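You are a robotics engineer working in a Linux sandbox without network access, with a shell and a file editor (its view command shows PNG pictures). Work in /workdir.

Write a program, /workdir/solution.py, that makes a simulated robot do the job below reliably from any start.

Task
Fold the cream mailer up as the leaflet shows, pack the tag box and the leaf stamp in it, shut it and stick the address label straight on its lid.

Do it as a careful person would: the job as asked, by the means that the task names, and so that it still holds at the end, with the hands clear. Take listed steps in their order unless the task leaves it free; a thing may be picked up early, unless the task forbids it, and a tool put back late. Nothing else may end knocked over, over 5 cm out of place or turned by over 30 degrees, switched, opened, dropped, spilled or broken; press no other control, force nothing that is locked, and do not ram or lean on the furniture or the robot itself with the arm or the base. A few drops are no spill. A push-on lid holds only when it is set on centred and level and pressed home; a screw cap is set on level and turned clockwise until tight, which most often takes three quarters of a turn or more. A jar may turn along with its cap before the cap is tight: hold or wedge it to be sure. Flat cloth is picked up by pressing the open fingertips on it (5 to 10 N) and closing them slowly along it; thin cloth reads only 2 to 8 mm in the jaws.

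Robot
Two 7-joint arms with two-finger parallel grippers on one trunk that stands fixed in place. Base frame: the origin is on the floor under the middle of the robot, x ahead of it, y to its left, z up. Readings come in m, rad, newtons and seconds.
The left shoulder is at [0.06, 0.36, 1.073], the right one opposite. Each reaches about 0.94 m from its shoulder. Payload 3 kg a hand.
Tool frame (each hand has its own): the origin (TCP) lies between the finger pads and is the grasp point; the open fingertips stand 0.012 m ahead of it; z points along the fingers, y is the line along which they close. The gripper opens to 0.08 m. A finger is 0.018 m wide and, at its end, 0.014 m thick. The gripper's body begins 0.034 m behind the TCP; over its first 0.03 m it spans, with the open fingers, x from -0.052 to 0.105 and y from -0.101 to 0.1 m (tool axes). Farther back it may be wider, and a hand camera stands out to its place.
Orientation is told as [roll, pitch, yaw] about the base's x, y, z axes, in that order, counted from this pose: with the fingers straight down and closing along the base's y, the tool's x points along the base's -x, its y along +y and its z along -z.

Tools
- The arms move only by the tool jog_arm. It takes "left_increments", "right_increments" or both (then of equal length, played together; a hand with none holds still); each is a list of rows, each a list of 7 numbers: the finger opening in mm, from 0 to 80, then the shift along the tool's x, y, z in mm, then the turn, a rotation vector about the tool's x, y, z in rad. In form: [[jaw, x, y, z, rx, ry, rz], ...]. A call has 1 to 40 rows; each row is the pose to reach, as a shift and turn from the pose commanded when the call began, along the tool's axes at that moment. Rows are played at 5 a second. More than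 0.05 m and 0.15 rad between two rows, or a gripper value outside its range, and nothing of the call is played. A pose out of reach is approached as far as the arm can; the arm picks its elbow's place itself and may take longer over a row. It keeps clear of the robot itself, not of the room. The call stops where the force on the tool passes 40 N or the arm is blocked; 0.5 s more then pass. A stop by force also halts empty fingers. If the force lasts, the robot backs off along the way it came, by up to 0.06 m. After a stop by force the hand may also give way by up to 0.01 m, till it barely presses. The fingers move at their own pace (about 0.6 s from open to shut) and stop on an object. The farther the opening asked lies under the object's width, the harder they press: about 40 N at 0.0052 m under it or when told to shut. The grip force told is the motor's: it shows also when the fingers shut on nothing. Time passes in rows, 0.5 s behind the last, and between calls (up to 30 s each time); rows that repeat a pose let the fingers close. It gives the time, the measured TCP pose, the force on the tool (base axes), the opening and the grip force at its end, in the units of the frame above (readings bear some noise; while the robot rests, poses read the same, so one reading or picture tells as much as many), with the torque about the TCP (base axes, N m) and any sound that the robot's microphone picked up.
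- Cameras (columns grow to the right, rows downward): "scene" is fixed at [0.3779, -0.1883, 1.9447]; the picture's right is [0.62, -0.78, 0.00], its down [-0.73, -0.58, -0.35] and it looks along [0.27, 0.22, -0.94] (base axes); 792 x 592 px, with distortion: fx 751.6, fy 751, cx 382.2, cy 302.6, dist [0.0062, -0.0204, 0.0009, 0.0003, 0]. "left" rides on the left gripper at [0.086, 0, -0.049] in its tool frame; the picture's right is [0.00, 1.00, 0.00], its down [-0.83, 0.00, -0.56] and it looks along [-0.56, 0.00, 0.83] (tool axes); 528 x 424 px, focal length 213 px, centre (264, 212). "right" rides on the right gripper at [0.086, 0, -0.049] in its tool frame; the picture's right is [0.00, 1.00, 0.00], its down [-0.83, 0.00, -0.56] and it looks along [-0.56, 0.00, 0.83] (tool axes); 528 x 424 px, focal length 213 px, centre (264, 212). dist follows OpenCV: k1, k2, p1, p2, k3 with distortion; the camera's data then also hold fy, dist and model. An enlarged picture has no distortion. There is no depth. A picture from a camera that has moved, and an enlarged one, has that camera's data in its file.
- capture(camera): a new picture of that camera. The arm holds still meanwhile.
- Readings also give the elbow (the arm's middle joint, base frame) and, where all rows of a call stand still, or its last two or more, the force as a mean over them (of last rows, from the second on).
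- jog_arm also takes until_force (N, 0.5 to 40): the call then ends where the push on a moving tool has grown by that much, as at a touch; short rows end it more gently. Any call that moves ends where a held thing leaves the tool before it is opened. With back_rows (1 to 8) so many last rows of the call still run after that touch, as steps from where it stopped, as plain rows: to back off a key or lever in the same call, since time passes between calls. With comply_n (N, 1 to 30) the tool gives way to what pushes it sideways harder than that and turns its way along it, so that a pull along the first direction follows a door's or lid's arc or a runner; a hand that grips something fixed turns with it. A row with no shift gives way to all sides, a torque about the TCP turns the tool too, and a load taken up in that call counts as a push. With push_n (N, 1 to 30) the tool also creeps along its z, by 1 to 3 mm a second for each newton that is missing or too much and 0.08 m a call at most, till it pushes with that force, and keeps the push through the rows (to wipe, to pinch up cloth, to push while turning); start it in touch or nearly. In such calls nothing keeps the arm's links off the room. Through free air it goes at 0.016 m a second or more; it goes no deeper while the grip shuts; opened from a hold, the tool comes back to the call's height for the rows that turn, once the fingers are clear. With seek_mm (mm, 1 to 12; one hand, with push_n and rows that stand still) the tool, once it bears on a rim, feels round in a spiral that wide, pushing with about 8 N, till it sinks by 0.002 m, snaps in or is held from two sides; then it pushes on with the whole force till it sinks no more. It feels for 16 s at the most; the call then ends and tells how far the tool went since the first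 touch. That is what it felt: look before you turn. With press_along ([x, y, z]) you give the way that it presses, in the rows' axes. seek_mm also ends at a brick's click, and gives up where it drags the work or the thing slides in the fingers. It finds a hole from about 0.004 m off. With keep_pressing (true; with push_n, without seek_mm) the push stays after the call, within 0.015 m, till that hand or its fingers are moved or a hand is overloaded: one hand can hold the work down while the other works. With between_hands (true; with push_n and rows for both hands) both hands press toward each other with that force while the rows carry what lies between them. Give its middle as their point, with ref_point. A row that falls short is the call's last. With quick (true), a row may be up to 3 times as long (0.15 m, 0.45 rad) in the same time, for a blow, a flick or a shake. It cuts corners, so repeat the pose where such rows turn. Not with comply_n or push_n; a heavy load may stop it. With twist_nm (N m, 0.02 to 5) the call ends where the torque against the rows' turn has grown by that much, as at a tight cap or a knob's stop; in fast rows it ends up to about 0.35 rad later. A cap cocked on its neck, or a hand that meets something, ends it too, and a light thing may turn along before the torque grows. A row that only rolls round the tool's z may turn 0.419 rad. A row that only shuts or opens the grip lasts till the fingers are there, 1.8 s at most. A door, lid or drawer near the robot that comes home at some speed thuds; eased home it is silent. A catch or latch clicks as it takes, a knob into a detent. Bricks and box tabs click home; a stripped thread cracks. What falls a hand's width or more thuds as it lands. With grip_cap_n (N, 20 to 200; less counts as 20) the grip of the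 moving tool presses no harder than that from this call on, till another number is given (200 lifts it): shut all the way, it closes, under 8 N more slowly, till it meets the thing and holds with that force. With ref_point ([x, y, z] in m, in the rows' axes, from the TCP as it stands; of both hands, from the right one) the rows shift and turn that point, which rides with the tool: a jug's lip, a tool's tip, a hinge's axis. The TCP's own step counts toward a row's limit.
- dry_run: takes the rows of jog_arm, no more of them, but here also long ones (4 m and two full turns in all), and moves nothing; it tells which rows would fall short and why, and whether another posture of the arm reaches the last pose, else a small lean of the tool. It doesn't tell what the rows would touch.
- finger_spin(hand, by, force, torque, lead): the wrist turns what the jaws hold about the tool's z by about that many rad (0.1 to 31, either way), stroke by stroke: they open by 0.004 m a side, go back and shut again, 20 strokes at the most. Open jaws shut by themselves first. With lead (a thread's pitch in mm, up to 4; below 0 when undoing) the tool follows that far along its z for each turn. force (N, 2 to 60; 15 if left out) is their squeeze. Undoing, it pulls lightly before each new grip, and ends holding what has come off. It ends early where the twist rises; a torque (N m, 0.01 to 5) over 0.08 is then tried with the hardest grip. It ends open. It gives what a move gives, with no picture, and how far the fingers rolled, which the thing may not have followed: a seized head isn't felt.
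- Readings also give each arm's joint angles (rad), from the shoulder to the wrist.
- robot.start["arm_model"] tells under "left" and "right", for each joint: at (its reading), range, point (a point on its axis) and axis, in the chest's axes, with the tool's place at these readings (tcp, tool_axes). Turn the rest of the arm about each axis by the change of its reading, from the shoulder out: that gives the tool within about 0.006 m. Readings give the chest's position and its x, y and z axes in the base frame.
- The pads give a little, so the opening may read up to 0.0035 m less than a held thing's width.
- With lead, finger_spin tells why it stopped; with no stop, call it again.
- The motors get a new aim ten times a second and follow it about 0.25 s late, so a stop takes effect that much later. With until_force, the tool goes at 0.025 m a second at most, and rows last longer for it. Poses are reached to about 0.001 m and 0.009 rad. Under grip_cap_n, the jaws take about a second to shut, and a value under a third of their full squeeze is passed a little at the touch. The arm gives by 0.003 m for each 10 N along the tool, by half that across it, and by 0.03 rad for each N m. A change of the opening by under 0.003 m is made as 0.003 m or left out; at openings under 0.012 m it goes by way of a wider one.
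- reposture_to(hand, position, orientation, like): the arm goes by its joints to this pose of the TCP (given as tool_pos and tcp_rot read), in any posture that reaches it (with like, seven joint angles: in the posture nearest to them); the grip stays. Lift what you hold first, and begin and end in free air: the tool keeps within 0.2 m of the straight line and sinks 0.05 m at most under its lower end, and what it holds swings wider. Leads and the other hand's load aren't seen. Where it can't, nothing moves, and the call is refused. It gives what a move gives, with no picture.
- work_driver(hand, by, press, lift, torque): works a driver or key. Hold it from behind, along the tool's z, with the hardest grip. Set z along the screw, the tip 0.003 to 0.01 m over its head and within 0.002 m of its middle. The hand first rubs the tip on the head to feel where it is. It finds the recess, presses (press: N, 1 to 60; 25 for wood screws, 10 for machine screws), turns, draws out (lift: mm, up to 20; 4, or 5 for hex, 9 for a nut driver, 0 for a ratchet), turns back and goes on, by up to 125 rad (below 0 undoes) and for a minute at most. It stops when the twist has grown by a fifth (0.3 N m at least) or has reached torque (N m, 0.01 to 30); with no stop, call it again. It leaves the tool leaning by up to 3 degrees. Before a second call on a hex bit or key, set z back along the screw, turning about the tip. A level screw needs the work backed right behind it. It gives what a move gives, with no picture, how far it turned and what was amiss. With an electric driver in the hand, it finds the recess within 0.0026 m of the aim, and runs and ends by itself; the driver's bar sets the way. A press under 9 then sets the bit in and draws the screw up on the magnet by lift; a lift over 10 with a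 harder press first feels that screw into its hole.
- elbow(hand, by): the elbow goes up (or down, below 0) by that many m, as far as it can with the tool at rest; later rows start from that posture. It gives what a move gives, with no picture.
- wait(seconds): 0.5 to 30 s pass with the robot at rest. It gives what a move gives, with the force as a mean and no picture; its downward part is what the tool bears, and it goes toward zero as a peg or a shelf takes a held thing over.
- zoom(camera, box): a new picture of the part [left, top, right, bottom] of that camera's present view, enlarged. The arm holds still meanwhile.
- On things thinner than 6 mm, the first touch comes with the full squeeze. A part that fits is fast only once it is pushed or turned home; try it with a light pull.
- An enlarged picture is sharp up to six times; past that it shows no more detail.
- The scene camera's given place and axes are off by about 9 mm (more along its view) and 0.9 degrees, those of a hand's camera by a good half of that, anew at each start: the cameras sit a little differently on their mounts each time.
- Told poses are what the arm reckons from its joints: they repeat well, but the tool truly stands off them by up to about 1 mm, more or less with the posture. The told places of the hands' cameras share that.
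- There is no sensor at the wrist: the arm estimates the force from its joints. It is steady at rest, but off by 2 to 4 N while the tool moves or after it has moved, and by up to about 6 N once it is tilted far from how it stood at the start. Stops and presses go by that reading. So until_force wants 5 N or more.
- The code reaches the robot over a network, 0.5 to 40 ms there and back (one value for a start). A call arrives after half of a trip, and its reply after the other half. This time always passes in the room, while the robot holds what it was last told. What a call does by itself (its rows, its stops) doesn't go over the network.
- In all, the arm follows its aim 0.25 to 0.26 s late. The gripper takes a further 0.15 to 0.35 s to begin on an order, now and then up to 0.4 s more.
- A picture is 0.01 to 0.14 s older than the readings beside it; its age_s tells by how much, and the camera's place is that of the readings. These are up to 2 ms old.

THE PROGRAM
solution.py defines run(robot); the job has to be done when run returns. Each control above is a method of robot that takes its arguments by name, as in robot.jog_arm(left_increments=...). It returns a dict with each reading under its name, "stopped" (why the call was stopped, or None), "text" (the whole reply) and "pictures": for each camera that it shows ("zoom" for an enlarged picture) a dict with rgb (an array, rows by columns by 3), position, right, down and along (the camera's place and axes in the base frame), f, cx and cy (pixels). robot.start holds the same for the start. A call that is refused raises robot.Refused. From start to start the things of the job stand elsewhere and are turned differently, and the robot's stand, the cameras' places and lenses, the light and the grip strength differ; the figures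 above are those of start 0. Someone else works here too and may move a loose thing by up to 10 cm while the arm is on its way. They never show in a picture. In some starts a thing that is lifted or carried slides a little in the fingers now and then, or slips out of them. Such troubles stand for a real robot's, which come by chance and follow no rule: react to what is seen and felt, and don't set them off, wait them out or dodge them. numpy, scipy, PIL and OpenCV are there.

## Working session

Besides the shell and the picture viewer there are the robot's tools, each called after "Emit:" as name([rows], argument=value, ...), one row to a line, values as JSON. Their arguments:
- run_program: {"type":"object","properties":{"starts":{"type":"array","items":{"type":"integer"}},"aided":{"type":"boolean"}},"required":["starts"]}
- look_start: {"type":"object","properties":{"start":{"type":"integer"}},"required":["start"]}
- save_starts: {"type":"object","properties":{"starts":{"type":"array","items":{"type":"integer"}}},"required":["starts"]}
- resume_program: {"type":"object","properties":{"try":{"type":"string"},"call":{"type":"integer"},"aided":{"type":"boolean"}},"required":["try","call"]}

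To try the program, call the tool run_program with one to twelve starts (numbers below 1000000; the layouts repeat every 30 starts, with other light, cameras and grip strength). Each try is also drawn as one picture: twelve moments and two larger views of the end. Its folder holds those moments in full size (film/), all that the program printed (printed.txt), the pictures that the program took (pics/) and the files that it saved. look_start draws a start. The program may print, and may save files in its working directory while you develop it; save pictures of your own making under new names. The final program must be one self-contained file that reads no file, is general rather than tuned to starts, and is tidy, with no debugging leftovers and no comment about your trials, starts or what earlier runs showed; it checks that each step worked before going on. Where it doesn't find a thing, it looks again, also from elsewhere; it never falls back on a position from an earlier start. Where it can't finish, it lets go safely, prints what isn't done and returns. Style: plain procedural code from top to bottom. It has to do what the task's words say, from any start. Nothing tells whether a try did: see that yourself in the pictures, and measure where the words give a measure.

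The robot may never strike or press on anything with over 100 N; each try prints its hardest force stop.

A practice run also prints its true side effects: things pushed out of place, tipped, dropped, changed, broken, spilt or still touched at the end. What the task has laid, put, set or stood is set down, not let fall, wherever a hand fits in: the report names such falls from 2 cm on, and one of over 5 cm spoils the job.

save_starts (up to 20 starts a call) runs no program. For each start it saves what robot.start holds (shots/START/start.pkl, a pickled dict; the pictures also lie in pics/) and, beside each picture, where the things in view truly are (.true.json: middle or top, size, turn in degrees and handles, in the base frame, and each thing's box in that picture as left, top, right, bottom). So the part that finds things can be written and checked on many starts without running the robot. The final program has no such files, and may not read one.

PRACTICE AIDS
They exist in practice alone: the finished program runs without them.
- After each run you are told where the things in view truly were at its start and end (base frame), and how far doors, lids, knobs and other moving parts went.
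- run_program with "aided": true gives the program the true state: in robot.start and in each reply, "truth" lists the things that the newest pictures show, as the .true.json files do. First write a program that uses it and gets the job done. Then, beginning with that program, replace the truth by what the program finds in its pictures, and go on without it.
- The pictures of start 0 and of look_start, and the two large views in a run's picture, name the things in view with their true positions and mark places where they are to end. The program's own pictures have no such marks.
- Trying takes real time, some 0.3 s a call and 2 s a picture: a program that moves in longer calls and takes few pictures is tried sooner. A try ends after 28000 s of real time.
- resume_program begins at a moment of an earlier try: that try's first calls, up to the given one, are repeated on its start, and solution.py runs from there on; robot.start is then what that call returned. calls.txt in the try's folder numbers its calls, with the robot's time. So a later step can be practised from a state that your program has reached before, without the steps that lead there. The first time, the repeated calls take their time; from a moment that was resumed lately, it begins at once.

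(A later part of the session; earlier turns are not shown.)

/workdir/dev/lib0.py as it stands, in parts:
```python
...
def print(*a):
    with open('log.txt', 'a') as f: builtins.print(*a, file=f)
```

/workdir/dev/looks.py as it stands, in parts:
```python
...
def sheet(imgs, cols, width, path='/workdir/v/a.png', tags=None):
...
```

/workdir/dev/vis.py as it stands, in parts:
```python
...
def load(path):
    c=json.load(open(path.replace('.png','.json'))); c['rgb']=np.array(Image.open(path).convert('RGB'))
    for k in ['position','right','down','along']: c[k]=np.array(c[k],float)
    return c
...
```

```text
truly, at the end (base frame, m): address label middle [0.526, 0.187, 0.8], turned -89.0 degrees; cream mailer right wall top middle [0.526, 0.119, 0.801], turned to 85.6 degrees (shut 90.0, open 0.0); cream mailer left wall top middle [0.523, 0.299, 0.801], turned to 87.1 degrees (shut 90.0, open 0.0); cream mailer right outer wall middle [0.526, 0.116, 0.771], turned to 89.5 degrees (shut 90.0, open 0.0); cream mailer left outer wall middle [0.522, 0.303, 0.771], turned to 89.5 degrees (shut 90.0, open 0.0); cream mailer right inner wall middle [0.526, 0.123, 0.772], turned to 93.7 degrees (shut 90.0, open 0.0); cream mailer right lid wing middle [0.526, 0.127, 0.776], turned to 90.7 degrees (shut 90.0, open 0.0); cream mailer left inner wall middle [0.523, 0.296, 0.772], turned to 92.2 degrees (shut 90.0, open 0.0); cream mailer left lid wing middle [0.523, 0.291, 0.776], turned to 91.3 degrees (shut 90.0, open 0.0); brown project board middle [0.663, -0.14, 0.744], turned -94.0 degrees; felt pad middle [0.627, 0.663, 0.764], turned -90.0 degrees; cream mailer lid middle [0.525, 0.209, 0.798], turned to 91.5 degrees (shut 90.0, open 0.0); cream mailer front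 wall middle [0.465, 0.208, 0.771], turned to 89.4 degrees (shut 90.0, open 0.0); cream mailer tuck flap middle [0.468, 0.208, 0.77], turned to 88.0 degrees (shut 90.0, open 0.0); label feeder middle [0.749, -0.145, 0.786], turned -94.0 degrees; cream mailer back wall middle [0.583, 0.21, 0.771], turned to 90.8 degrees (shut 90.0, open 0.0)
truly, parts that move: cream mailer front wall turns from 90 (shut) to 0 (open) degrees: 0 at the start, -0.4 to 146.6 on the way, 89.4 at the end; cream mailer left front ear turns from 90 (shut) to 0 (open) degrees: -0 at the start, -27.9 to 152.1 on the way, 89.5 at the end; cream mailer right front ear turns from 90 (shut) to 0 (open) degrees: -0 at the start, -27.9 to 154.9 on the way, 89.5 at the end; cream mailer left outer wall turns from 90 (shut) to 0 (open) degrees: -0 at the start, -0.1 to 90.5 on the way, 89.5 at the end; cream mailer right outer wall turns from 90 (shut) to 0 (open) degrees: -0 at the start, -0.1 to 90.5 on the way, 89.5 at the end; cream mailer left wall top turns from 90 (shut) to 0 (open) degrees: 0 at the start, -2.6 to 90.4 on the way, 87.1 at the end; cream mailer back wall turns from 90 (shut) to 0 (open) degrees: -0 at the start, -0 to 91.3 on the way, 90.8 at the end; cream mailer right wall top turns from 90 (shut) to 0 (open) degrees: 0 at the start, -2.6 to 89.4 on the way, 85.6 at the end

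start 537: the program ran to its end; ended at 977 s after 512 calls; force stops 1, the hardest at 40 N; side effects: none; picture: runs/079_start537/film.png
truly, at the start (base frame, m): cream mailer middle [0.481, 0.222, 0.741], turned -84.0 degrees; tag box middle [0.453, -0.145, 0.757], turned -1.0 degrees; cream mailer inside top [0.485, 0.222, 0.743], turned -84.0 degrees; leaf stamp middle [0.451, -0.245, 0.758], turned -87.0 degrees; address label middle [0.583, -0.198, 0.824], turned -91.0 degrees; label feeder middle [0.633, -0.2, 0.786], turned -91.0 degrees; brown project board middle [0.547, -0.198, 0.744], turned -91.0 degrees; cream mailer back wall middle [0.569, 0.231, 0.741], turned to -0.0 degrees (shut 90.0, open 0.0); cream mailer right back ear middle [0.58, 0.116, 0.741], turned to 0.0 degrees (shut 90.0, open 0.0); cream mailer right outer wall middle [0.494, 0.1, 0.741], turned to -0.0 degrees (shut 90.0, open 0.0); cream mailer right wall top middle [0.497, 0.067, 0.741], turned to 0.0 degrees (shut 90.0, open 0.0); cream mailer lid middle [0.655, 0.24, 0.741], turned to -0.0 degrees (shut 90.0, open 0.0); cream mailer right lid wing middle [0.667, 0.137, 0.741], turned to 0.0 degrees (shut 90.0, open 0.0); cream mailer front wall middle [0.393, 0.213, 0.741], turned to 0.0 degrees (shut 90.0, open 0.0); cream mailer right inner wall middle [0.5, 0.035, 0.741], turned to 0.0 degrees (shut 90.0, open 0.0); cream mailer right front ear middle [0.406, 0.098, 0.741], turned to -0.0 degrees (shut 90.0, open 0.0)
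truly, at the end (base frame, m): address label middle [0.522, 0.128, 0.8], turned -89.0 degrees; brown project board middle [0.547, -0.197, 0.744], turned -91.0 degrees; cream mailer right wall top middle [0.522, 0.058, 0.801], turned to 86.4 degrees (shut 90.0, open 0.0); cream mailer left wall top middle [0.523, 0.239, 0.801], turned to 87.2 degrees (shut 90.0, open 0.0); label feeder middle [0.633, -0.199, 0.786], turned -91.0 degrees; cream mailer right outer wall middle [0.522, 0.055, 0.771], turned to 89.5 degrees (shut 90.0, open 0.0); cream mailer left outer wall middle [0.523, 0.242, 0.771], turned to 89.5 degrees (shut 90.0, open 0.0); cream mailer right inner wall middle [0.522, 0.062, 0.772], turned to 92.9 degrees (shut 90.0, open 0.0); cream mailer left inner wall middle [0.523, 0.235, 0.772], turned to 92.1 degrees (shut 90.0, open 0.0); cream mailer left lid wing middle [0.523, 0.231, 0.776], turned to 90.1 degrees (shut 90.0, open 0.0); felt pad middle [0.527, 0.613, 0.764], turned -90.0 degrees; red leaf blotter middle [0.625, 0.613, 0.764], turned -90.0 degrees; cream mailer lid middle [0.523, 0.149, 0.798], turned to 91.5 degrees (shut 90.0, open 0.0); cream mailer front wall middle [0.463, 0.149, 0.771], turned to 89.4 degrees (shut 90.0, open 0.0); cream mailer back wall middle [0.581, 0.148, 0.771], turned to 90.8 degrees (shut 90.0, open 0.0); green leaf blotter middle [0.723, 0.613, 0.764], turned -90.0 degrees
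truly, parts that move: cream mailer back wall turns from 90 (shut) to 0 (open) degrees: -0 at the start, -0 to 91.3 on the way, 90.8 at the end; cream mailer right back ear turns from 90 (shut) to 0 (open) degrees: 0 at the start, 0 to 155 on the way, 89.5 at the end; cream mailer right outer wall turns from 90 (shut) to 0 (open) degrees: -0 at the start, -0.1 to 90.5 on the way, 89.5 at the end; cream mailer right wall top turns from 90 (shut) to 0 (open) degrees: 0 at the start, -2 to 89.4 on the way, 86.4 at the end; cream mailer lid turns from 90 (shut) to 0 (open) degrees: -0 at the start, -2.9 to 91.5 on the way, 91.5 at the end; cream mailer right lid wing turns from 90 (shut) to 0 (open) degrees: 0 at the start, -2 to 157.9 on the way, 92.1 at the end; cream mailer front wall turns from 90 (shut) to 0 (open) degrees: 0 at the start, 0 to 146.5 on the way, 89.4 at the end; cream mailer right inner wall turns from 90 (shut) to 0 (open) degrees: 0 at the start, 0 to 130.8 on the way, 92.9 at the end

start 540: the program ran to its end; ended at 917 s after 474 calls; force stops 0; side effects: none; picture: runs/079_start540/film.png
truly, at the start (base frame, m): cream mailer middle [0.639, 0.223, 0.741], turned -91.0 degrees; tag box middle [0.802, -0.265, 0.757], turned 175.0 degrees; cream mailer inside top [0.643, 0.223, 0.743], turned -91.0 degrees; leaf stamp middle [0.811, -0.165, 0.758], turned 89.0 degrees; address label middle [0.676, -0.203, 0.824], turned 85.0 degrees; label feeder middle [0.626, -0.199, 0.786], turned 85.0 degrees; cream mailer front wall middle [0.551, 0.225, 0.741], turned to 0.0 degrees (shut 90.0, open 0.0); cream mailer left front ear middle [0.554, 0.341, 0.741], turned to -0.0 degrees (shut 90.0, open 0.0); cream mailer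 right front ear middle [0.549, 0.109, 0.741], turned to -0.0 degrees (shut 90.0, open 0.0); cream mailer left outer wall middle [0.642, 0.346, 0.741], turned to -0.0 degrees (shut 90.0, open 0.0); cream mailer right outer wall middle [0.636, 0.1, 0.741], turned to -0.0 degrees (shut 90.0, open 0.0); cream mailer back wall middle [0.727, 0.221, 0.741], turned to -0.0 degrees (shut 90.0, open 0.0); cream mailer left wall top middle [0.642, 0.379, 0.741], turned to 0.0 degrees (shut 90.0, open 0.0); cream mailer right wall top middle [0.635, 0.067, 0.741], turned to 0.0 degrees (shut 90.0, open 0.0); cream mailer left back ear middle [0.729, 0.337, 0.741], turned to 0.0 degrees (shut 90.0, open 0.0); cream mailer right back ear middle [0.723, 0.105, 0.741], turned to 0.0 degrees (shut 90.0, open 0.0)
truly, at the end (base frame, m): address label middle [0.572, 0.125, 0.8], turned 90.0 degrees; label feeder middle [0.626, -0.199, 0.786], turned 85.0 degrees; cream mailer right wall top middle [0.57, 0.055, 0.801], turned to 86.6 degrees (shut 90.0, open 0.0); cream mailer left wall top middle [0.573, 0.235, 0.801], turned to 87.9 degrees (shut 90.0, open 0.0); cream mailer right outer wall middle [0.57, 0.052, 0.771], turned to 89.5 degrees (shut 90.0, open 0.0); cream mailer left outer wall middle [0.573, 0.239, 0.771], turned to 89.5 degrees (shut 90.0, open 0.0); cream mailer right inner wall middle [0.57, 0.059, 0.772], turned to 92.7 degrees (shut 90.0, open 0.0); cream mailer left inner wall middle [0.573, 0.231, 0.772], turned to 91.4 degrees (shut 90.0, open 0.0); cream mailer left lid wing middle [0.573, 0.227, 0.776], turned to 91.5 degrees (shut 90.0, open 0.0); brown project board middle [0.712, -0.206, 0.744], turned 85.0 degrees; felt pad middle [0.677, 0.613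, 0.764], turned -90.0 degrees; cream mailer lid middle [0.572, 0.145, 0.798], turned to 91.5 degrees (shut 90.0, open 0.0); cream mailer front wall middle [0.512, 0.146, 0.771], turned to 89.4 degrees (shut 90.0, open 0.0); cream mailer tuck flap middle [0.515, 0.146, 0.77], turned to 88.0 degrees (shut 90.0, open 0.0); cream mailer back wall middle [0.63, 0.144, 0.771], turned to 90.8 degrees (shut 90.0, open 0.0); red leaf blotter middle [0.775, 0.613, 0.764], turned -90.0 degrees
truly, parts that move: cream mailer front wall turns from 90 (shut) to 0 (open) degrees: 0 at the start, -1 to 146.7 on the way, 89.4 at the end; cream mailer left front ear turns from 90 (shut) to 0 (open) degrees: -0 at the start, -27.9 to 152.3 on the way, 89.5 at the end; cream mailer right front ear turns from 90 (shut) to 0 (open) degrees: -0 at the start, -27.9 to 152.7 on the way, 89.5 at the end; cream mailer left outer wall turns from 90 (shut) to 0 (open) degrees: -0 at the start, -0.1 to 90.5 on the way, 89.5 at the end; cream mailer right outer wall turns from 90 (shut) to 0 (open) degrees: -0 at the start, -0.1 to 90.5 on the way, 89.5 at the end; cream mailer back wall turns from 90 (shut) to 0 (open) degrees: -0 at the start, -0 to 91.3 on the way, 90.8 at the end; cream mailer left wall top turns from 90 (shut) to 0 (open) degrees: 0 at the start, -2.6 to 91.1 on the way, 87.9 at the end; cream mailer right wall top turns from 90 (shut) to 0 (open) degrees: 0 at the start, -2.8 to 89.6 on the way, 86.6 at the end

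start 553: the program ran to its end; ended at 959 s after 499 calls; force stops 0; side effects: none; picture: runs/079_start553/film.png
truly, at the start (base frame, m): cream mailer middle [0.559, 0.347, 0.741], turned -98.0 degrees; tag box middle [0.496, -0.03, 0.757], turned -5.0 degrees; cream mailer inside top [0.563, 0.346, 0.743], turned -98.0 degrees; leaf stamp middle [0.488, -0.13, 0.758], turned -91.0 degrees; address label middle [0.622, -0.09, 0.824], turned -95.0 degrees; cream mailer front wall middle [0.472, 0.359, 0.741], turned to 0.0 degrees (shut 90.0, open 0.0); cream mailer left front ear middle [0.489, 0.474, 0.741], turned to -0.0 degrees (shut 90.0, open 0.0); cream mailer right front ear middle [0.456, 0.244, 0.741], turned to -0.0 degrees (shut 90.0, open 0.0); cream mailer left outer wall middle [0.576, 0.469, 0.741], turned to -0.0 degrees (shut 90.0, open 0.0); cream mailer left wall top middle [0.581, 0.501, 0.741], turned to 0.0 degrees (shut 90.0, open 0.0); cream mailer right outer wall middle [0.542, 0.225, 0.741], turned to -0.0 degrees (shut 90.0, open 0.0); cream mailer back wall middle [0.647, 0.334, 0.741], turned to -0.0 degrees (shut 90.0, open 0.0); cream mailer left inner wall middle [0.585, 0.533, 0.741], turned to 0.0 degrees (shut 90.0, open 0.0); cream mailer right wall top middle [0.537, 0.192, 0.741], turned to 0.0 degrees (shut 90.0, open 0.0); cream mailer left back ear middle [0.662, 0.449, 0.741], turned to 0.0 degrees (shut 90.0, open 0.0); brown project board middle [0.586, -0.087, 0.744], turned -95.0 degrees
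truly, at the end (base frame, m): address label middle [0.519, 0.245, 0.8], turned -93.0 degrees; cream mailer right wall top middle [0.515, 0.175, 0.801], turned to 86.2 degrees (shut 90.0, open 0.0); cream mailer left wall top middle [0.525, 0.355, 0.801], turned to 88.2 degrees (shut 90.0, open 0.0); cream mailer right outer wall middle [0.515, 0.172, 0.771], turned to 89.5 degrees (shut 90.0, open 0.0); cream mailer left outer wall middle [0.525, 0.359, 0.771], turned to 89.5 degrees (shut 90.0, open 0.0); cream mailer right inner wall middle [0.515, 0.179, 0.772], turned to 93.1 degrees (shut 90.0, open 0.0); cream mailer left inner wall middle [0.525, 0.351, 0.772], turned to 91.1 degrees (shut 90.0, open 0.0); cream mailer left lid wing middle [0.525, 0.347, 0.776], turned to 90.5 degrees (shut 90.0, open 0.0); brown project board middle [0.586, -0.087, 0.744], turned -95.0 degrees; felt pad middle [0.577, 0.713, 0.764], turned -90.0 degrees; label feeder middle [0.672, -0.094, 0.786], turned -95.0 degrees; cream mailer lid middle [0.521, 0.265, 0.798], turned to 91.5 degrees (shut 90.0, open 0.0); red leaf blotter middle [0.675, 0.713, 0.764], turned -90.0 degrees; cream mailer front wall middle [0.461, 0.268, 0.771], turned to 89.4 degrees (shut 90.0, open 0.0); cream mailer tuck flap middle [0.464, 0.268, 0.77], turned to 88.0 degrees (shut 90.0, open 0.0); cream mailer back wall middle [0.578, 0.262, 0.771], turned to 90.8 degrees (shut 90.0, open 0.0)
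truly, parts that move: cream mailer front wall turns from 90 (shut) to 0 (open) degrees: 0 at the start, 0 to 145.3 on the way, 89.4 at the end; cream mailer left front ear turns from 90 (shut) to 0 (open) degrees: -0 at the start, -25.1 to 156.5 on the way, 89.5 at the end; cream mailer right front ear turns from 90 (shut) to 0 (open) degrees: -0 at the start, -25.1 to 153.1 on the way, 89.5 at the end; cream mailer left outer wall turns from 90 (shut) to 0 (open) degrees: -0 at the start, -0.1 to 90.5 on the way, 89.5 at the end; cream mailer left wall top turns from 90 (shut) to 0 (open) degrees: 0 at the start, -2.9 to 91.5 on the way, 88.2 at the end; cream mailer right outer wall turns from 90 (shut) to 0 (open) degrees: -0 at the start, -0.1 to 90.6 on the way, 89.5 at the end; cream mailer back wall turns from 90 (shut) to 0 (open) degrees: -0 at the start, -0 to 91.3 on the way, 90.8 at the end; cream mailer left inner wall turns from 90 (shut) to 0 (open) degrees: 0 at the start, 0 to 130.8 on the way, 91.1 at the end

start 557: the program ran to its end; ended at 968 s after 501 calls; force stops 0; side effects: none; picture: runs/079_start557/film.png
truly, at the start (base frame, m): cream mailer middle [0.658, 0.192, 0.741], turned -64.0 degrees; tag box middle [0.632, -0.18, 0.757], turned 1.0 degrees; cream mailer inside top [0.661, 0.194, 0.743], turned -64.0 degrees; leaf stamp middle [0.633, -0.28, 0.758], turned -85.0 degrees; address label middle [0.763, -0.229, 0.824], turned -89.0 degrees; cream mailer left front ear middle [0.528, 0.258, 0.741], turned to -0.0 degrees (shut 90.0, open 0.0); brown project board middle [0.727, -0.229, 0.744], turned -89.0 degrees; cream mailer front wall middle [0.579, 0.153, 0.741], turned to 0.0 degrees (shut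 90.0, open 0.0); cream mailer left outer wall middle [0.604, 0.302, 0.741], turned to -0.0 degrees (shut 90.0, open 0.0); cream mailer left wall top middle [0.589, 0.332, 0.741], turned to 0.0 degrees (shut 90.0, open 0.0); label feeder middle [0.813, -0.228, 0.786], turned -89.0 degrees; cream mailer left inner wall middle [0.575, 0.361, 0.741], turned to 0.0 degrees (shut 90.0, open 0.0); cream mailer left back ear middle [0.685, 0.335, 0.741], turned to 0.0 degrees (shut 90.0, open 0.0); cream mailer right front ear middle [0.631, 0.049, 0.741], turned to -0.0 degrees (shut 90.0, open 0.0); cream mailer back wall middle [0.737, 0.231, 0.741], turned to -0.0 degrees (shut 90.0, open 0.0); cream mailer right outer wall middle [0.712, 0.082, 0.741], turned to -0.0 degrees (shut 90.0, open 0.0)
truly, at the end (base frame, m): address label middle [0.564, 0.116, 0.8], turned -87.0 degrees; cream mailer right wall top middle [0.567, 0.045, 0.801], turned to 86.4 degrees (shut 90.0, open 0.0); cream mailer left wall top middle [0.56, 0.225, 0.801], turned to 87.4 degrees (shut 90.0, open 0.0); cream mailer right outer wall middle [0.567, 0.042, 0.771], turned to 89.5 degrees (shut 90.0, open 0.0); cream mailer left outer wall middle [0.56, 0.229, 0.771], turned to 89.5 degrees (shut 90.0, open 0.0); cream mailer right inner wall middle [0.567, 0.049, 0.772], turned to 92.9 degrees (shut 90.0, open 0.0); cream mailer right lid wing middle [0.567, 0.054, 0.776], turned to 91.5 degrees (shut 90.0, open 0.0); cream mailer left inner wall middle [0.56, 0.221, 0.772], turned to 91.9 degrees (shut 90.0, open 0.0); cream mailer left lid wing middle [0.561, 0.217, 0.776], turned to 91.4 degrees (shut 90.0, open 0.0); felt pad middle [0.677, 0.563, 0.764], turned -90.0 degrees; brown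 project board middle [0.727, -0.229, 0.744], turned -89.0 degrees; cream mailer lid middle [0.564, 0.135, 0.798], turned to 91.5 degrees (shut 90.0, open 0.0); cream mailer front wall middle [0.504, 0.133, 0.771], turned to 89.4 degrees (shut 90.0, open 0.0); cream mailer tuck flap middle [0.507, 0.133, 0.77], turned to 88.0 degrees (shut 90.0, open 0.0); cream mailer back wall middle [0.622, 0.137, 0.771], turned to 90.8 degrees (shut 90.0, open 0.0); label feeder middle [0.813, -0.228, 0.786], turned -89.0 degrees
truly, parts that move: cream mailer left front ear turns from 90 (shut) to 0 (open) degrees: -0 at the start, -27.9 to 150.3 on the way, 89.5 at the end; cream mailer front wall turns from 90 (shut) to 0 (open) degrees: 0 at the start, -0.9 to 146.7 on the way, 89.4 at the end; cream mailer left outer wall turns from 90 (shut) to 0 (open) degrees: -0 at the start, -0.1 to 90.5 on the way, 89.5 at the end; cream mailer left wall top turns from 90 (shut) to 0 (open) degrees: 0 at the start, -2.7 to 90.9 on the way, 87.4 at the end; cream mailer left inner wall turns from 90 (shut) to 0 (open) degrees: 0 at the start, 0 to 128.6 on the way, 91.9 at the end; cream mailer left back ear turns from 90 (shut) to 0 (open) degrees: 0 at the start, 0 to 153.7 on the way, 89.5 at the end; cream mailer right front ear turns from 90 (shut) to 0 (open) degrees: -0 at the start, -27.9 to 150.5 on the way, 89.5 at the end; cream mailer back wall turns from 90 (shut) to 0 (open) degrees: -0 at the start, -0 to 91.3 on the way, 90.8 at the end

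start 563: the program ran to its end; ended at 1038 s after 551 calls; force stops 3, the hardest at 40 N; side effects: none; picture: runs/079_start563/film.png
truly, at the start (base frame, m): cream mailer middle [0.526, 0.196, 0.741], turned -67.0 degrees; tag box middle [0.491, -0.2, 0.757], turned -1.0 degrees; cream mailer inside top [0.53, 0.198, 0.743], turned -67.0 degrees; leaf stamp middle [0.489, -0.3, 0.758], turned -87.0 degrees; address label middle [0.621, -0.251, 0.824], turned -91.0 degrees; brown project board middle [0.585, -0.251, 0.744], turned -91.0 degrees; label feeder middle [0.671, -0.252, 0.786], turned -91.0 degrees; cream mailer back wall middle [0.608, 0.231, 0.741], turned to -0.0 degrees (shut 90.0, open 0.0); cream mailer lid middle [0.687, 0.266, 0.741], turned to -0.0 degrees (shut 90.0, open 0.0); cream mailer right back ear middle [0.652, 0.124, 0.741], turned to 0.0 degrees (shut 90.0, open 0.0); cream mailer right lid wing middle [0.73, 0.171, 0.741], turned to 0.0 degrees (shut 90.0, open 0.0); cream mailer left back ear middle [0.56, 0.337, 0.741], turned to 0.0 degrees (shut 90.0, open 0.0); cream mailer left lid wing middle [0.647, 0.362, 0.741], turned to 0.0 degrees (shut 90.0, open 0.0); cream mailer right outer wall middle [0.575, 0.083, 0.741], turned to -0.0 degrees (shut 90.0, open 0.0); cream mailer tuck flap middle [0.763, 0.299, 0.741], turned to -0.0 degrees (shut 90.0, open 0.0); cream mailer right wall top middle [0.588, 0.053, 0.741], turned to 0.0 degrees (shut 90.0, open 0.0)
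truly, at the end (base frame, m): address label middle [0.53, 0.111, 0.8], turned -88.0 degrees; cream mailer right wall top middle [0.528, 0.042, 0.801], turned to 86.6 degrees (shut 90.0, open 0.0); cream mailer left wall top middle [0.524, 0.222, 0.801], turned to 87.1 degrees (shut 90.0, open 0.0); felt pad middle [0.527, 0.563, 0.764], turned -90.0 degrees; cream mailer right outer wall middle [0.528, 0.038, 0.771], turned to 89.5 degrees (shut 90.0, open 0.0); cream mailer left outer wall middle [0.524, 0.226, 0.771], turned to 89.5 degrees (shut 90.0, open 0.0); brown project board middle [0.585, -0.251, 0.744], turned -91.0 degrees; cream mailer right inner wall middle [0.528, 0.046, 0.772], turned to 92.7 degrees (shut 90.0, open 0.0); cream mailer right lid wing middle [0.528, 0.05, 0.776], turned to 90.8 degrees (shut 90.0, open 0.0); cream mailer left inner wall middle [0.524, 0.218, 0.772], turned to 92.2 degrees (shut 90.0, open 0.0); cream mailer left lid wing middle [0.525, 0.213, 0.776], turned to 93.5 degrees (shut 90.0, open 0.0); label feeder middle [0.671, -0.252, 0.786], turned -91.0 degrees; red leaf blotter middle [0.625, 0.563, 0.764], turned -90.0 degrees; cream mailer lid middle [0.527, 0.132, 0.798], turned to 91.5 degrees (shut 90.0, open 0.0); cream mailer front wall middle [0.467, 0.131, 0.771], turned to 89.4 degrees (shut 90.0, open 0.0); cream mailer back wall middle [0.585, 0.133, 0.771], turned to 90.8 degrees (shut 90.0, open 0.0)
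truly, parts that move: cream mailer back wall turns from 90 (shut) to 0 (open) degrees: -0 at the start, -0 to 91.3 on the way, 90.8 at the end; cream mailer lid turns from 90 (shut) to 0 (open) degrees: -0 at the start, -2.6 to 91.5 on the way, 91.5 at the end; cream mailer right back ear turns from 90 (shut) to 0 (open) degrees: 0 at the start, 0 to 152.9 on the way, 89.5 at the end; cream mailer right lid wing turns from 90 (shut) to 0 (open) degrees: 0 at the start, -0.1 to 156 on the way, 90.8 at the end; cream mailer left back ear turns from 90 (shut) to 0 (open) degrees: 0 at the start, 0 to 153.7 on the way, 89.5 at the end; cream mailer left lid wing turns from 90 (shut) to 0 (open) degrees: 0 at the start, 0 to 159.6 on the way, 93.5 at the end; cream mailer right outer wall turns from 90 (shut) to 0 (open) degrees: -0 at the start, -0.1 to 90.6 on the way, 89.5 at the end; cream mailer tuck flap turns from 90 (shut) to 0 (open) degrees: -0 at the start, -0 to 119.7 on the way, 88 at the end

start 569: the program ran to its end; ended at 1025 s after 536 calls; force stops 1, the hardest at 40 N; side effects: none; picture: runs/079_start569/film.png
truly, at the start (base frame, m): cream mailer middle [0.652, 0.3, 0.741], turned -60.0 degrees; tag box middle [0.614, -0.076, 0.757], turned -4.0 degrees; cream mailer inside top [0.656, 0.302, 0.743], turned -60.0 degrees; leaf stamp middle [0.607, -0.176, 0.758], turned -90.0 degrees; address label middle [0.741, -0.135, 0.824], turned -94.0 degrees; cream mailer left front ear middle [0.519, 0.357, 0.741], turned to -0.0 degrees (shut 90.0, open 0.0); label feeder middle [0.791, -0.139, 0.786], turned -94.0 degrees; cream mailer left outer wall middle [0.591, 0.406, 0.741], turned to -0.0 degrees (shut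 90.0, open 0.0); cream mailer left wall top middle [0.575, 0.435, 0.741], turned to 0.0 degrees (shut 90.0, open 0.0); brown project board middle [0.705, -0.133, 0.744], turned -94.0 degrees; cream mailer front wall middle [0.576, 0.256, 0.741], turned to 0.0 degrees (shut 90.0, open 0.0); cream mailer left inner wall middle [0.559, 0.463, 0.741], turned to 0.0 degrees (shut 90.0, open 0.0); cream mailer left back ear middle [0.67, 0.444, 0.741], turned to 0.0 degrees (shut 90.0, open 0.0); cream mailer back wall middle [0.729, 0.344, 0.741], turned to -0.0 degrees (shut 90.0, open 0.0); cream mailer right front ear middle [0.635, 0.156, 0.741], turned to -0.0 degrees (shut 90.0, open 0.0); cream mailer right outer wall middle [0.714, 0.193, 0.741], turned to -0.0 degrees (shut 90.0, open 0.0)
truly, at the end (base frame, m): address label middle [0.567, 0.177, 0.8], turned -89.0 degrees; cream mailer right wall top middle [0.569, 0.105, 0.801], turned to 86.6 degrees (shut 90.0, open 0.0); cream mailer left wall top middle [0.566, 0.286, 0.801], turned to 87.4 degrees (shut 90.0, open 0.0); cream mailer right outer wall middle [0.569, 0.102, 0.771], turned to 89.5 degrees (shut 90.0, open 0.0); cream mailer right inner wall middle [0.569, 0.109, 0.772], turned to 92.7 degrees (shut 90.0, open 0.0); cream mailer left outer wall middle [0.566, 0.289, 0.771], turned to 89.5 degrees (shut 90.0, open 0.0); cream mailer right lid wing middle [0.57, 0.114, 0.776], turned to 92.3 degrees (shut 90.0, open 0.0); cream mailer left lid wing middle [0.567, 0.278, 0.776], turned to 89.3 degrees (shut 90.0, open 0.0); cream mailer left inner wall middle [0.566, 0.282, 0.772], turned to 91.9 degrees (shut 90.0, open 0.0); brown project board middle [0.705, -0.133, 0.744], turned -94.0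 degrees; cream mailer lid middle [0.569, 0.195, 0.798], turned to 91.5 degrees (shut 90.0, open 0.0); felt pad middle [0.677, 0.663, 0.764], turned -90.0 degrees; cream mailer front wall middle [0.509, 0.194, 0.771], turned to 89.4 degrees (shut 90.0, open 0.0); cream mailer tuck flap middle [0.512, 0.194, 0.77], turned to 88.0 degrees (shut 90.0, open 0.0); label feeder middle [0.791, -0.139, 0.786], turned -94.0 degrees; cream mailer back wall middle [0.626, 0.196, 0.771], turned to 90.8 degrees (shut 90.0, open 0.0)
truly, parts that move: cream mailer left front ear turns from 90 (shut) to 0 (open) degrees: -0 at the start, -17.3 to 151.8 on the way, 89.5 at the end; cream mailer left outer wall turns from 90 (shut) to 0 (open) degrees: -0 at the start, -0.1 to 90.5 on the way, 89.5 at the end; cream mailer left wall top turns from 90 (shut) to 0 (open) degrees: 0 at the start, -2 to 90.8 on the way, 87.4 at the end; cream mailer front wall turns from 90 (shut) to 0 (open) degrees: 0 at the start, -0.8 to 142.4 on the way, 89.4 at the end; cream mailer left inner wall turns from 90 (shut) to 0 (open) degrees: 0 at the start, 0 to 125.9 on the way, 91.9 at the end; cream mailer left back ear turns from 90 (shut) to 0 (open) degrees: 0 at the start, 0 to 153.9 on the way, 89.5 at the end; cream mailer back wall turns from 90 (shut) to 0 (open) degrees: -0 at the start, -0 to 91.3 on the way, 90.8 at the end; cream mailer right front ear turns from 90 (shut) to 0 (open) degrees: -0 at the start, -17.3 to 150 on the way, 89.5 at the end
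```

```bash
cd /workdir; md5sum solution.py; cat runs/079_*/printed.txt | wc -c; python3 - <<'E'
import glob,json,numpy as np,cv2,sys
sys.path.insert(0,'/workdir/dev'); from looks import sheet
ims=[];tags=[]
for d in sorted(glob.glob('/workdir/runs/079_*')):
    L=sorted(glob.glob(d+'/pics/*_left.png'))
    for f in L[::-1]:
        a=cv2.imread(f)[...,::-1]; c=a[100:260,200:330].astype(float)
        if ((np.log(c[...,0]+12)-np.log(c[...,1]+12))>0.6).sum()>25: ims.append(a[90:270,174:354]); tags.append(d[-3:]+' packed'); shut=f; break
    P=sorted(glob.glob(d+'/pics/*_left.png')+glob.glob(d+'/pics/*_right.png'))
    ims.append(cv2.imread(P[-1])[90:270,174:354,::-1]); tags.append(d[-3:]+' end '+P[-1].split('_')[-1][:-4])
    # right-hand pictures taken straight down over the board, before the lid is shut
    seq=[]
    for f in sorted(glob.glob(d+'/pics/*_right.json'))[2:]:
        j=json.load(open(f)); n=int(f.split('/')[-1][:3])
        if n>250 and f<shut and abs(j['right'][1])>0.9 and j['position'][1]<0.35: seq.append('T' if j['position'][2]<0.96 else 'b' if j['position'][2]<1.04 else 'B')
    print(d[-3:],''.join(seq))
sheet(ims,6,260,tags=tags)
E
grep -h -i "stop" runs/077_*/log.txt | cut -c1-150 | head -20
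```

```text
e9e7b6c03160e0aad423f393bf762c3f  solution.py
0
508 TBTTTBTBTTT
512 TBTTTBTTT
514 TBTTTBTTT
521 TBTBTTTBTTT
525 TBTTTBTTT
529 TBTBTTTBTTT
537 TBTTTBTTT
540 TBTTTBTTT
553 TBTTTBTTT
557 TBTTTBTTT
563 TBTBTTTBTTT
569 TBTTTBTTT
  t285 L[-31  -5  45] e[-3.1 -0.6  8.8] F[0 2 5] (rF[2 3 9]) GAP10 stopped in row 24 (right hand): force 40 N
  t460 L[-6 87 40] e[-0.  -3.2  2.6] j15.9 stopped in row 6 (left hand): the held thing left the tool; the commanded pose is now the measured one
  t467 L[-6 90 31] j11.4 stopped in row 2 (left hand): the held thing left the tool; the commanded pose is now the measured one
  t487 L[-7 91 32] F[-3  4  0] j10.3 stopped in row 2 (left hand): the held thing left the tool; the commanded pose is now the measured one
  t551 R[ -7 -88  39] e[-0.9  3.   1.8] j16.5 stopped in row 6 (right hand): the held thing left the tool; the commanded pose is now the measured one
  t325 L[-31  -3  44] e[-3.   0.7  8.4] F[ 3 -3  6] (rF[0 4 6]) GAP11 stopped in row 24 (right hand): force 40 N
  t507 L[-5 87 40] e[ 0.9 -3.3  3.5] j15.9 stopped in row 6 (left hand): the held thing left the tool; the commanded pose is now the measured one
  t508 L[-6 91 39] e[0.1 0.  1.9] j16.0 stopped in row 6 (left hand): the held thing left the tool; the commanded pose is now the measured one
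  t522 L[-6 92 31] e[ 0.3 -0.2 11.9] j13.3 stopped in row 1 (left hand): the held thing left the tool; the commanded pose is now the measured one
  t597 R[ -6 -90  34] e[0.3 0.7 2.2] j12.4 stopped in row 1 (right hand): the held thing left the tool; the commanded pose is now the measured one
  t294 R[ -19 -231   14] e[ 0.8 -5.   0.3] stopped in row 6 (left hand): force 40 N
  t367 L[-33  -4  46] e[-5.6  0.5  9.6] F[-3 -1  4] GAP10 stopped in row 24 (right hand): force 40 N
  t547 L[-5 88 39] e[ 0.7 -2.2  2.3] j16.6 stopped in row 6 (left hand): the held thing left the tool; the commanded pose is now the measured one
  t569 L[-7 92 32] e[-0.9  1.3 -0.3] j9.0 stopped in row 2 (left hand): the held thing left the tool; the commanded pose is now the measured one
  t251 R[ -21 -233   14] e[-0.5 -6.4  1.4] (lF[-1  1  5]) stopped in row 7 (left hand): force 40 N
  t317 L[-33  -4  45] e[-5.  -0.5  8.9] F[ 0 -1  5] (rF[2 8 9]) GAP11 stopped in row 24 (right hand): force 40 N
  t488 L[-6 78 54] e[ 0.  -0.2  7.1] j35.1 stopped in row 7 (left hand): force 40 N
  t492 L[-6 88 39] e[ 0.1 -2.   2.3] j16.7 stopped in row 7 (left hand): the held thing left the tool; the commanded pose is now the measured one
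  t500 L[-5 91 31] e[ 0.6 -0.1  8.7] j10.5 stopped in row 4 (left hand): the held thing left the tool; the commanded pose is now the measured one
  t594 R[ -5 -90  31] e[ 0.8  3.  16.4] j12.7 stopped in row 1 (right hand): the held thing left the tool; the commanded pose is now the measured one
```

View /workdir/v/a.png

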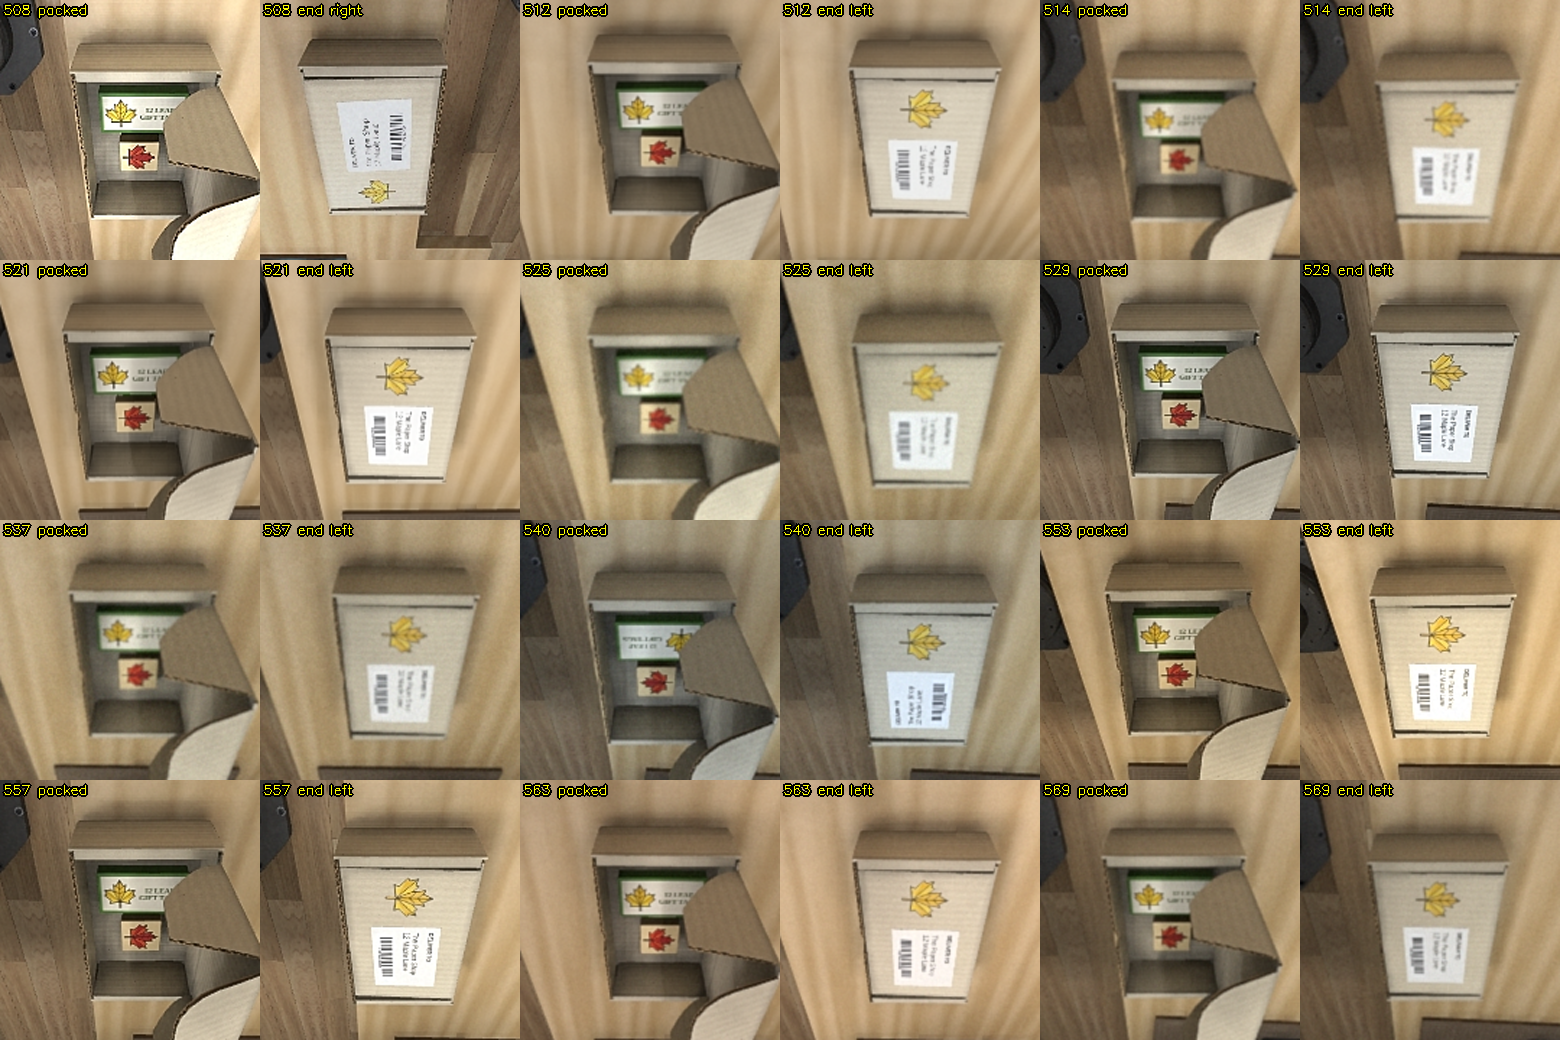

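```bash
cd /workdir; python3 - <<'E'
import glob,json,numpy as np,cv2,sys
sys.path.insert(0,'/workdir/dev'); from looks import sheet
ims=[];tags=[]
for r,k in (('508',1),('521',0),('529',0),('563',0)):
    d=f'/workdir/runs/079_start{r}'
    F=[f for f in sorted(glob.glob(d+'/pics/*_right.json'))[2:] if int(f.split('/')[-1][:3])>250]
    J=[json.load(open(f)) for f in F]
    B=[i for i,j in enumerate(J) if abs(j['right'][1])>0.9 and j['position'][2]>=1.04]
    for i in (B[k],B[k+1]):
        ims.append(cv2.imread(F[i][:-4]+'png')[:280,94:434,::-1]); tags.append(r+' '+F[i].split('/')[-1][:3]); print(r,F[i][-14:],J[i]['position'])
    calls=[l.split() for l in open(d+'/calls.txt') if l[0].isdigit()]
sheet(ims,4,400,tags=tags)
E
for r in 508 521 529 563; do echo "== $r"; awk '$2>590 && $2<720' runs/079_start$r/calls.txt | awk '{printf "%s:%s ", $2, substr($4,1,1)}'; echo; done
```

```text
508 420_right.json [0.5887, -0.2814, 1.0519]
508 430_right.json [0.5884, -0.2803, 1.052]
521 350_right.json [0.5492, -0.1921, 1.0525]
521 360_right.json [0.5488, -0.1916, 1.0529]
529 363_right.json [0.6108, -0.1382, 1.0521]
529 373_right.json [0.6112, -0.1387, 1.0524]
563 429_right.json [0.5329, -0.252, 1.0528]
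563 440_right.json [0.5326, -0.2512, 1.0525]
== 508
590.1:j 591.6:j 595.1:j 597.0:j 599.7:j 600.6:j 601.4:j 602.5:j 603.8:j 604.6:j 606.8:j 608.0:j 609.4:j 610.5:j 613.0:w 614.8:j 615.7:j 616.8:j 617.9:j 620.4:w 622.1:j 623.2:j 624.1:j 627.2:j 628.4:j 630.9:w 633.1:j 634.2:j 635.4:j 637.9:w 640.0:j 642.5:j 643.4:j 644.3:j 645.4:j 646.3:j 648.6:j 650.9:j 651.6:j 651.6:c 652.9:j 654.1:j 654.1:c 657.5:j 660.0:j 662.0:j 663.5:j 666.6:j 666.6:c 669.2:j 670.3:j 671.6:j 672.7:j 674.0:j 674.0:c 678.7:j 679.4:j 679.4:c 680.8:j 681.9:j 681.9:c 684.7:j 687.2:j 688.9:j 690.6:j 693.3:j 694.0:j 694.0:c 695.2:j 695.9:r 697.0:j 697.0:c 700.4:j 702.9:j 704.6:j 706.0:j 707.6:j 710.8:j 710.8:c 713.3:j 714.4:j 715.7:j 716.6:j 718.1:j 718.1:c 
== 521
590.9:j 591.6:j 591.7:c 593.1:j 594.3:j 594.3:c 598.0:j 600.5:j 602.2:j 603.7:j 606.4:j 607.1:j 607.1:c 608.5:j 609.6:j 609.6:c 613.5:j 616.0:j 618.0:j 619.3:j 621.0:j 623.7:j 623.7:c 627.2:j 628.3:j 629.5:j 630.4:j 631.9:j 631.9:c 636.0:j 636.7:j 636.7:c 638.0:j 639.1:j 639.1:c 641.9:j 644.4:j 646.4:j 648.0:j 650.9:j 650.9:c 654.4:j 655.5:j 656.8:j 658.0:j 659.3:j 659.3:c 664.4:j 667.1:j 667.1:c 670.2:j 671.9:j 673.6:j 674.7:j 678.0:j 678.7:r 680.2:j 683.5:j 692.0:w 694.5:j 697.8:j 700.2:j 701.1:j 703.2:j 705.3:j 705.3:c 708.4:j 712.1:j 713.4:j 714.7:j 715.6:j 717.4:j 717.4:c 
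== 529
590.1:j 590.8:j 591.6:j 594.2:j 595.1:j 596.2:j 597.5:j 598.4:j 600.7:j 603.2:j 604.6:j 604.6:c 606.0:j 607.0:j 607.0:c 610.5:j 613.0:j 614.5:j 616.0:j 618.7:j 619.4:j 619.4:c 620.5:j 621.6:j 621.6:c 625.9:j 628.4:j 630.4:j 631.7:j 633.4:j 636.3:j 636.3:c 638.8:j 639.9:j 641.0:j 641.9:j 643.4:j 643.4:c 647.7:j 648.4:j 648.4:c 649.8:j 650.9:j 650.9:c 654.2:j 656.7:j 658.5:j 660.2:j 663.1:j 663.1:c 665.7:j 666.8:j 668.1:j 669.2:j 670.5:j 670.5:c 674.6:j 676.5:j 676.5:c 679.8:j 681.5:j 683.4:j 684.5:j 687.8:j 688.6:r 689.4:j 692.7:j 701.2:w 703.7:j 707.0:j 708.8:j 710.5:j 713.3:j 715.2:j 715.2:c 718.2:j 
== 563
591.3:j 592.0:j 593.3:j 594.6:j 597.2:w 599.4:j 600.6:j 601.7:j 604.2:w 606.3:j 609.9:j 610.6:r 612.5:j 613.4:j 615.5:j 617.6:j 617.6:c 620.6:j 621.7:e 622.9:j 624.7:j 625.7:e 626.6:j 630.3:j 630.3:c 633.2:j 635.1:j 638.6:j 643.1:w 644.9:j 645.8:j 647.3:j 650.9:j 652.8:j 655.4:j 656.4:j 657.1:j 658.2:j 659.7:j 660.7:j 662.9:j 663.8:j 664.6:j 665.9:j 667.2:j 668.5:j 671.1:w 673.3:j 674.5:j 675.6:j 678.1:w 680.0:j 682.0:j 683.0:j 686.5:j 689.0:w 691.4:j 692.5:j 693.6:j 696.1:w 698.2:j 700.8:j 701.6:r 702.5:j 703.4:j 704.8:j 705.8:j 708.1:j 710.1:j 710.8:j 710.8:c 712.2:j 713.3:j 713.3:c 717.2:j 719.7:j 
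```

View /workdir/v/a.png

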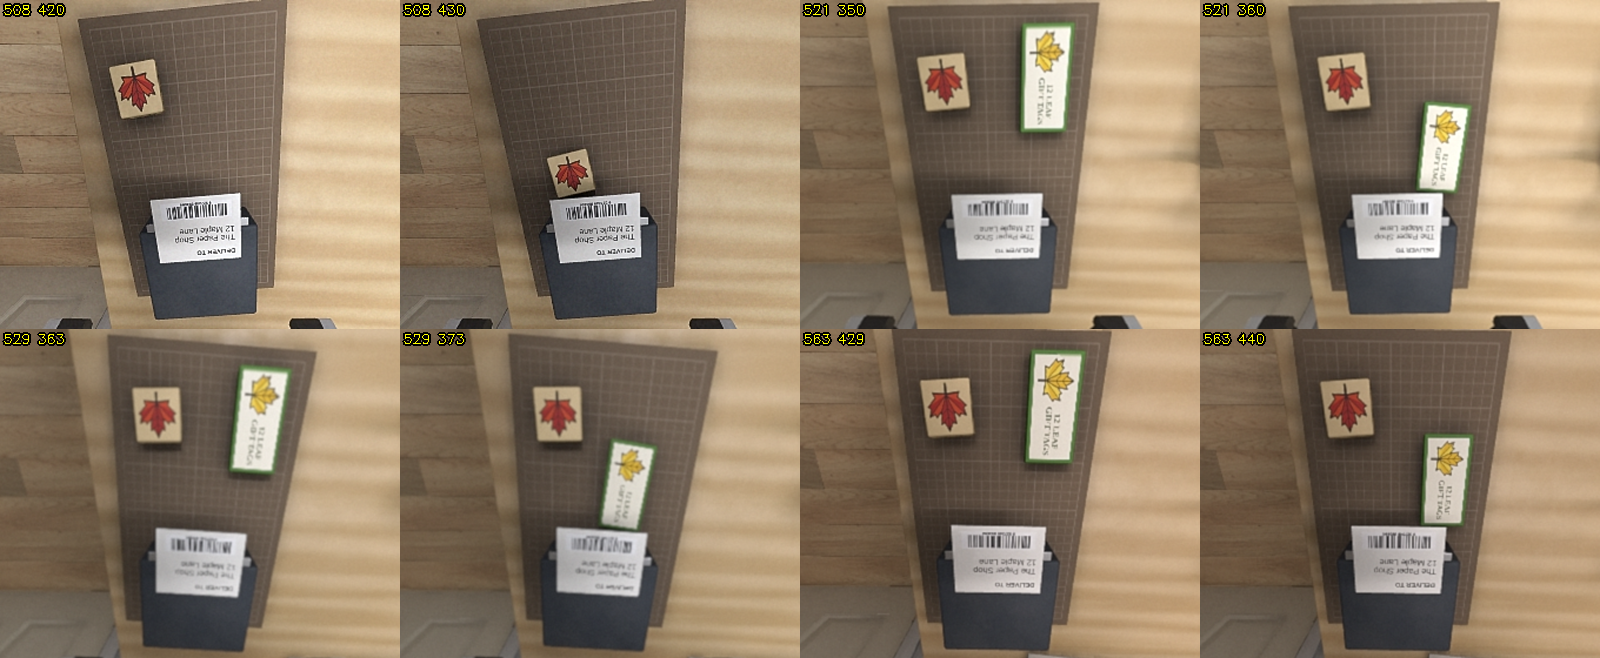

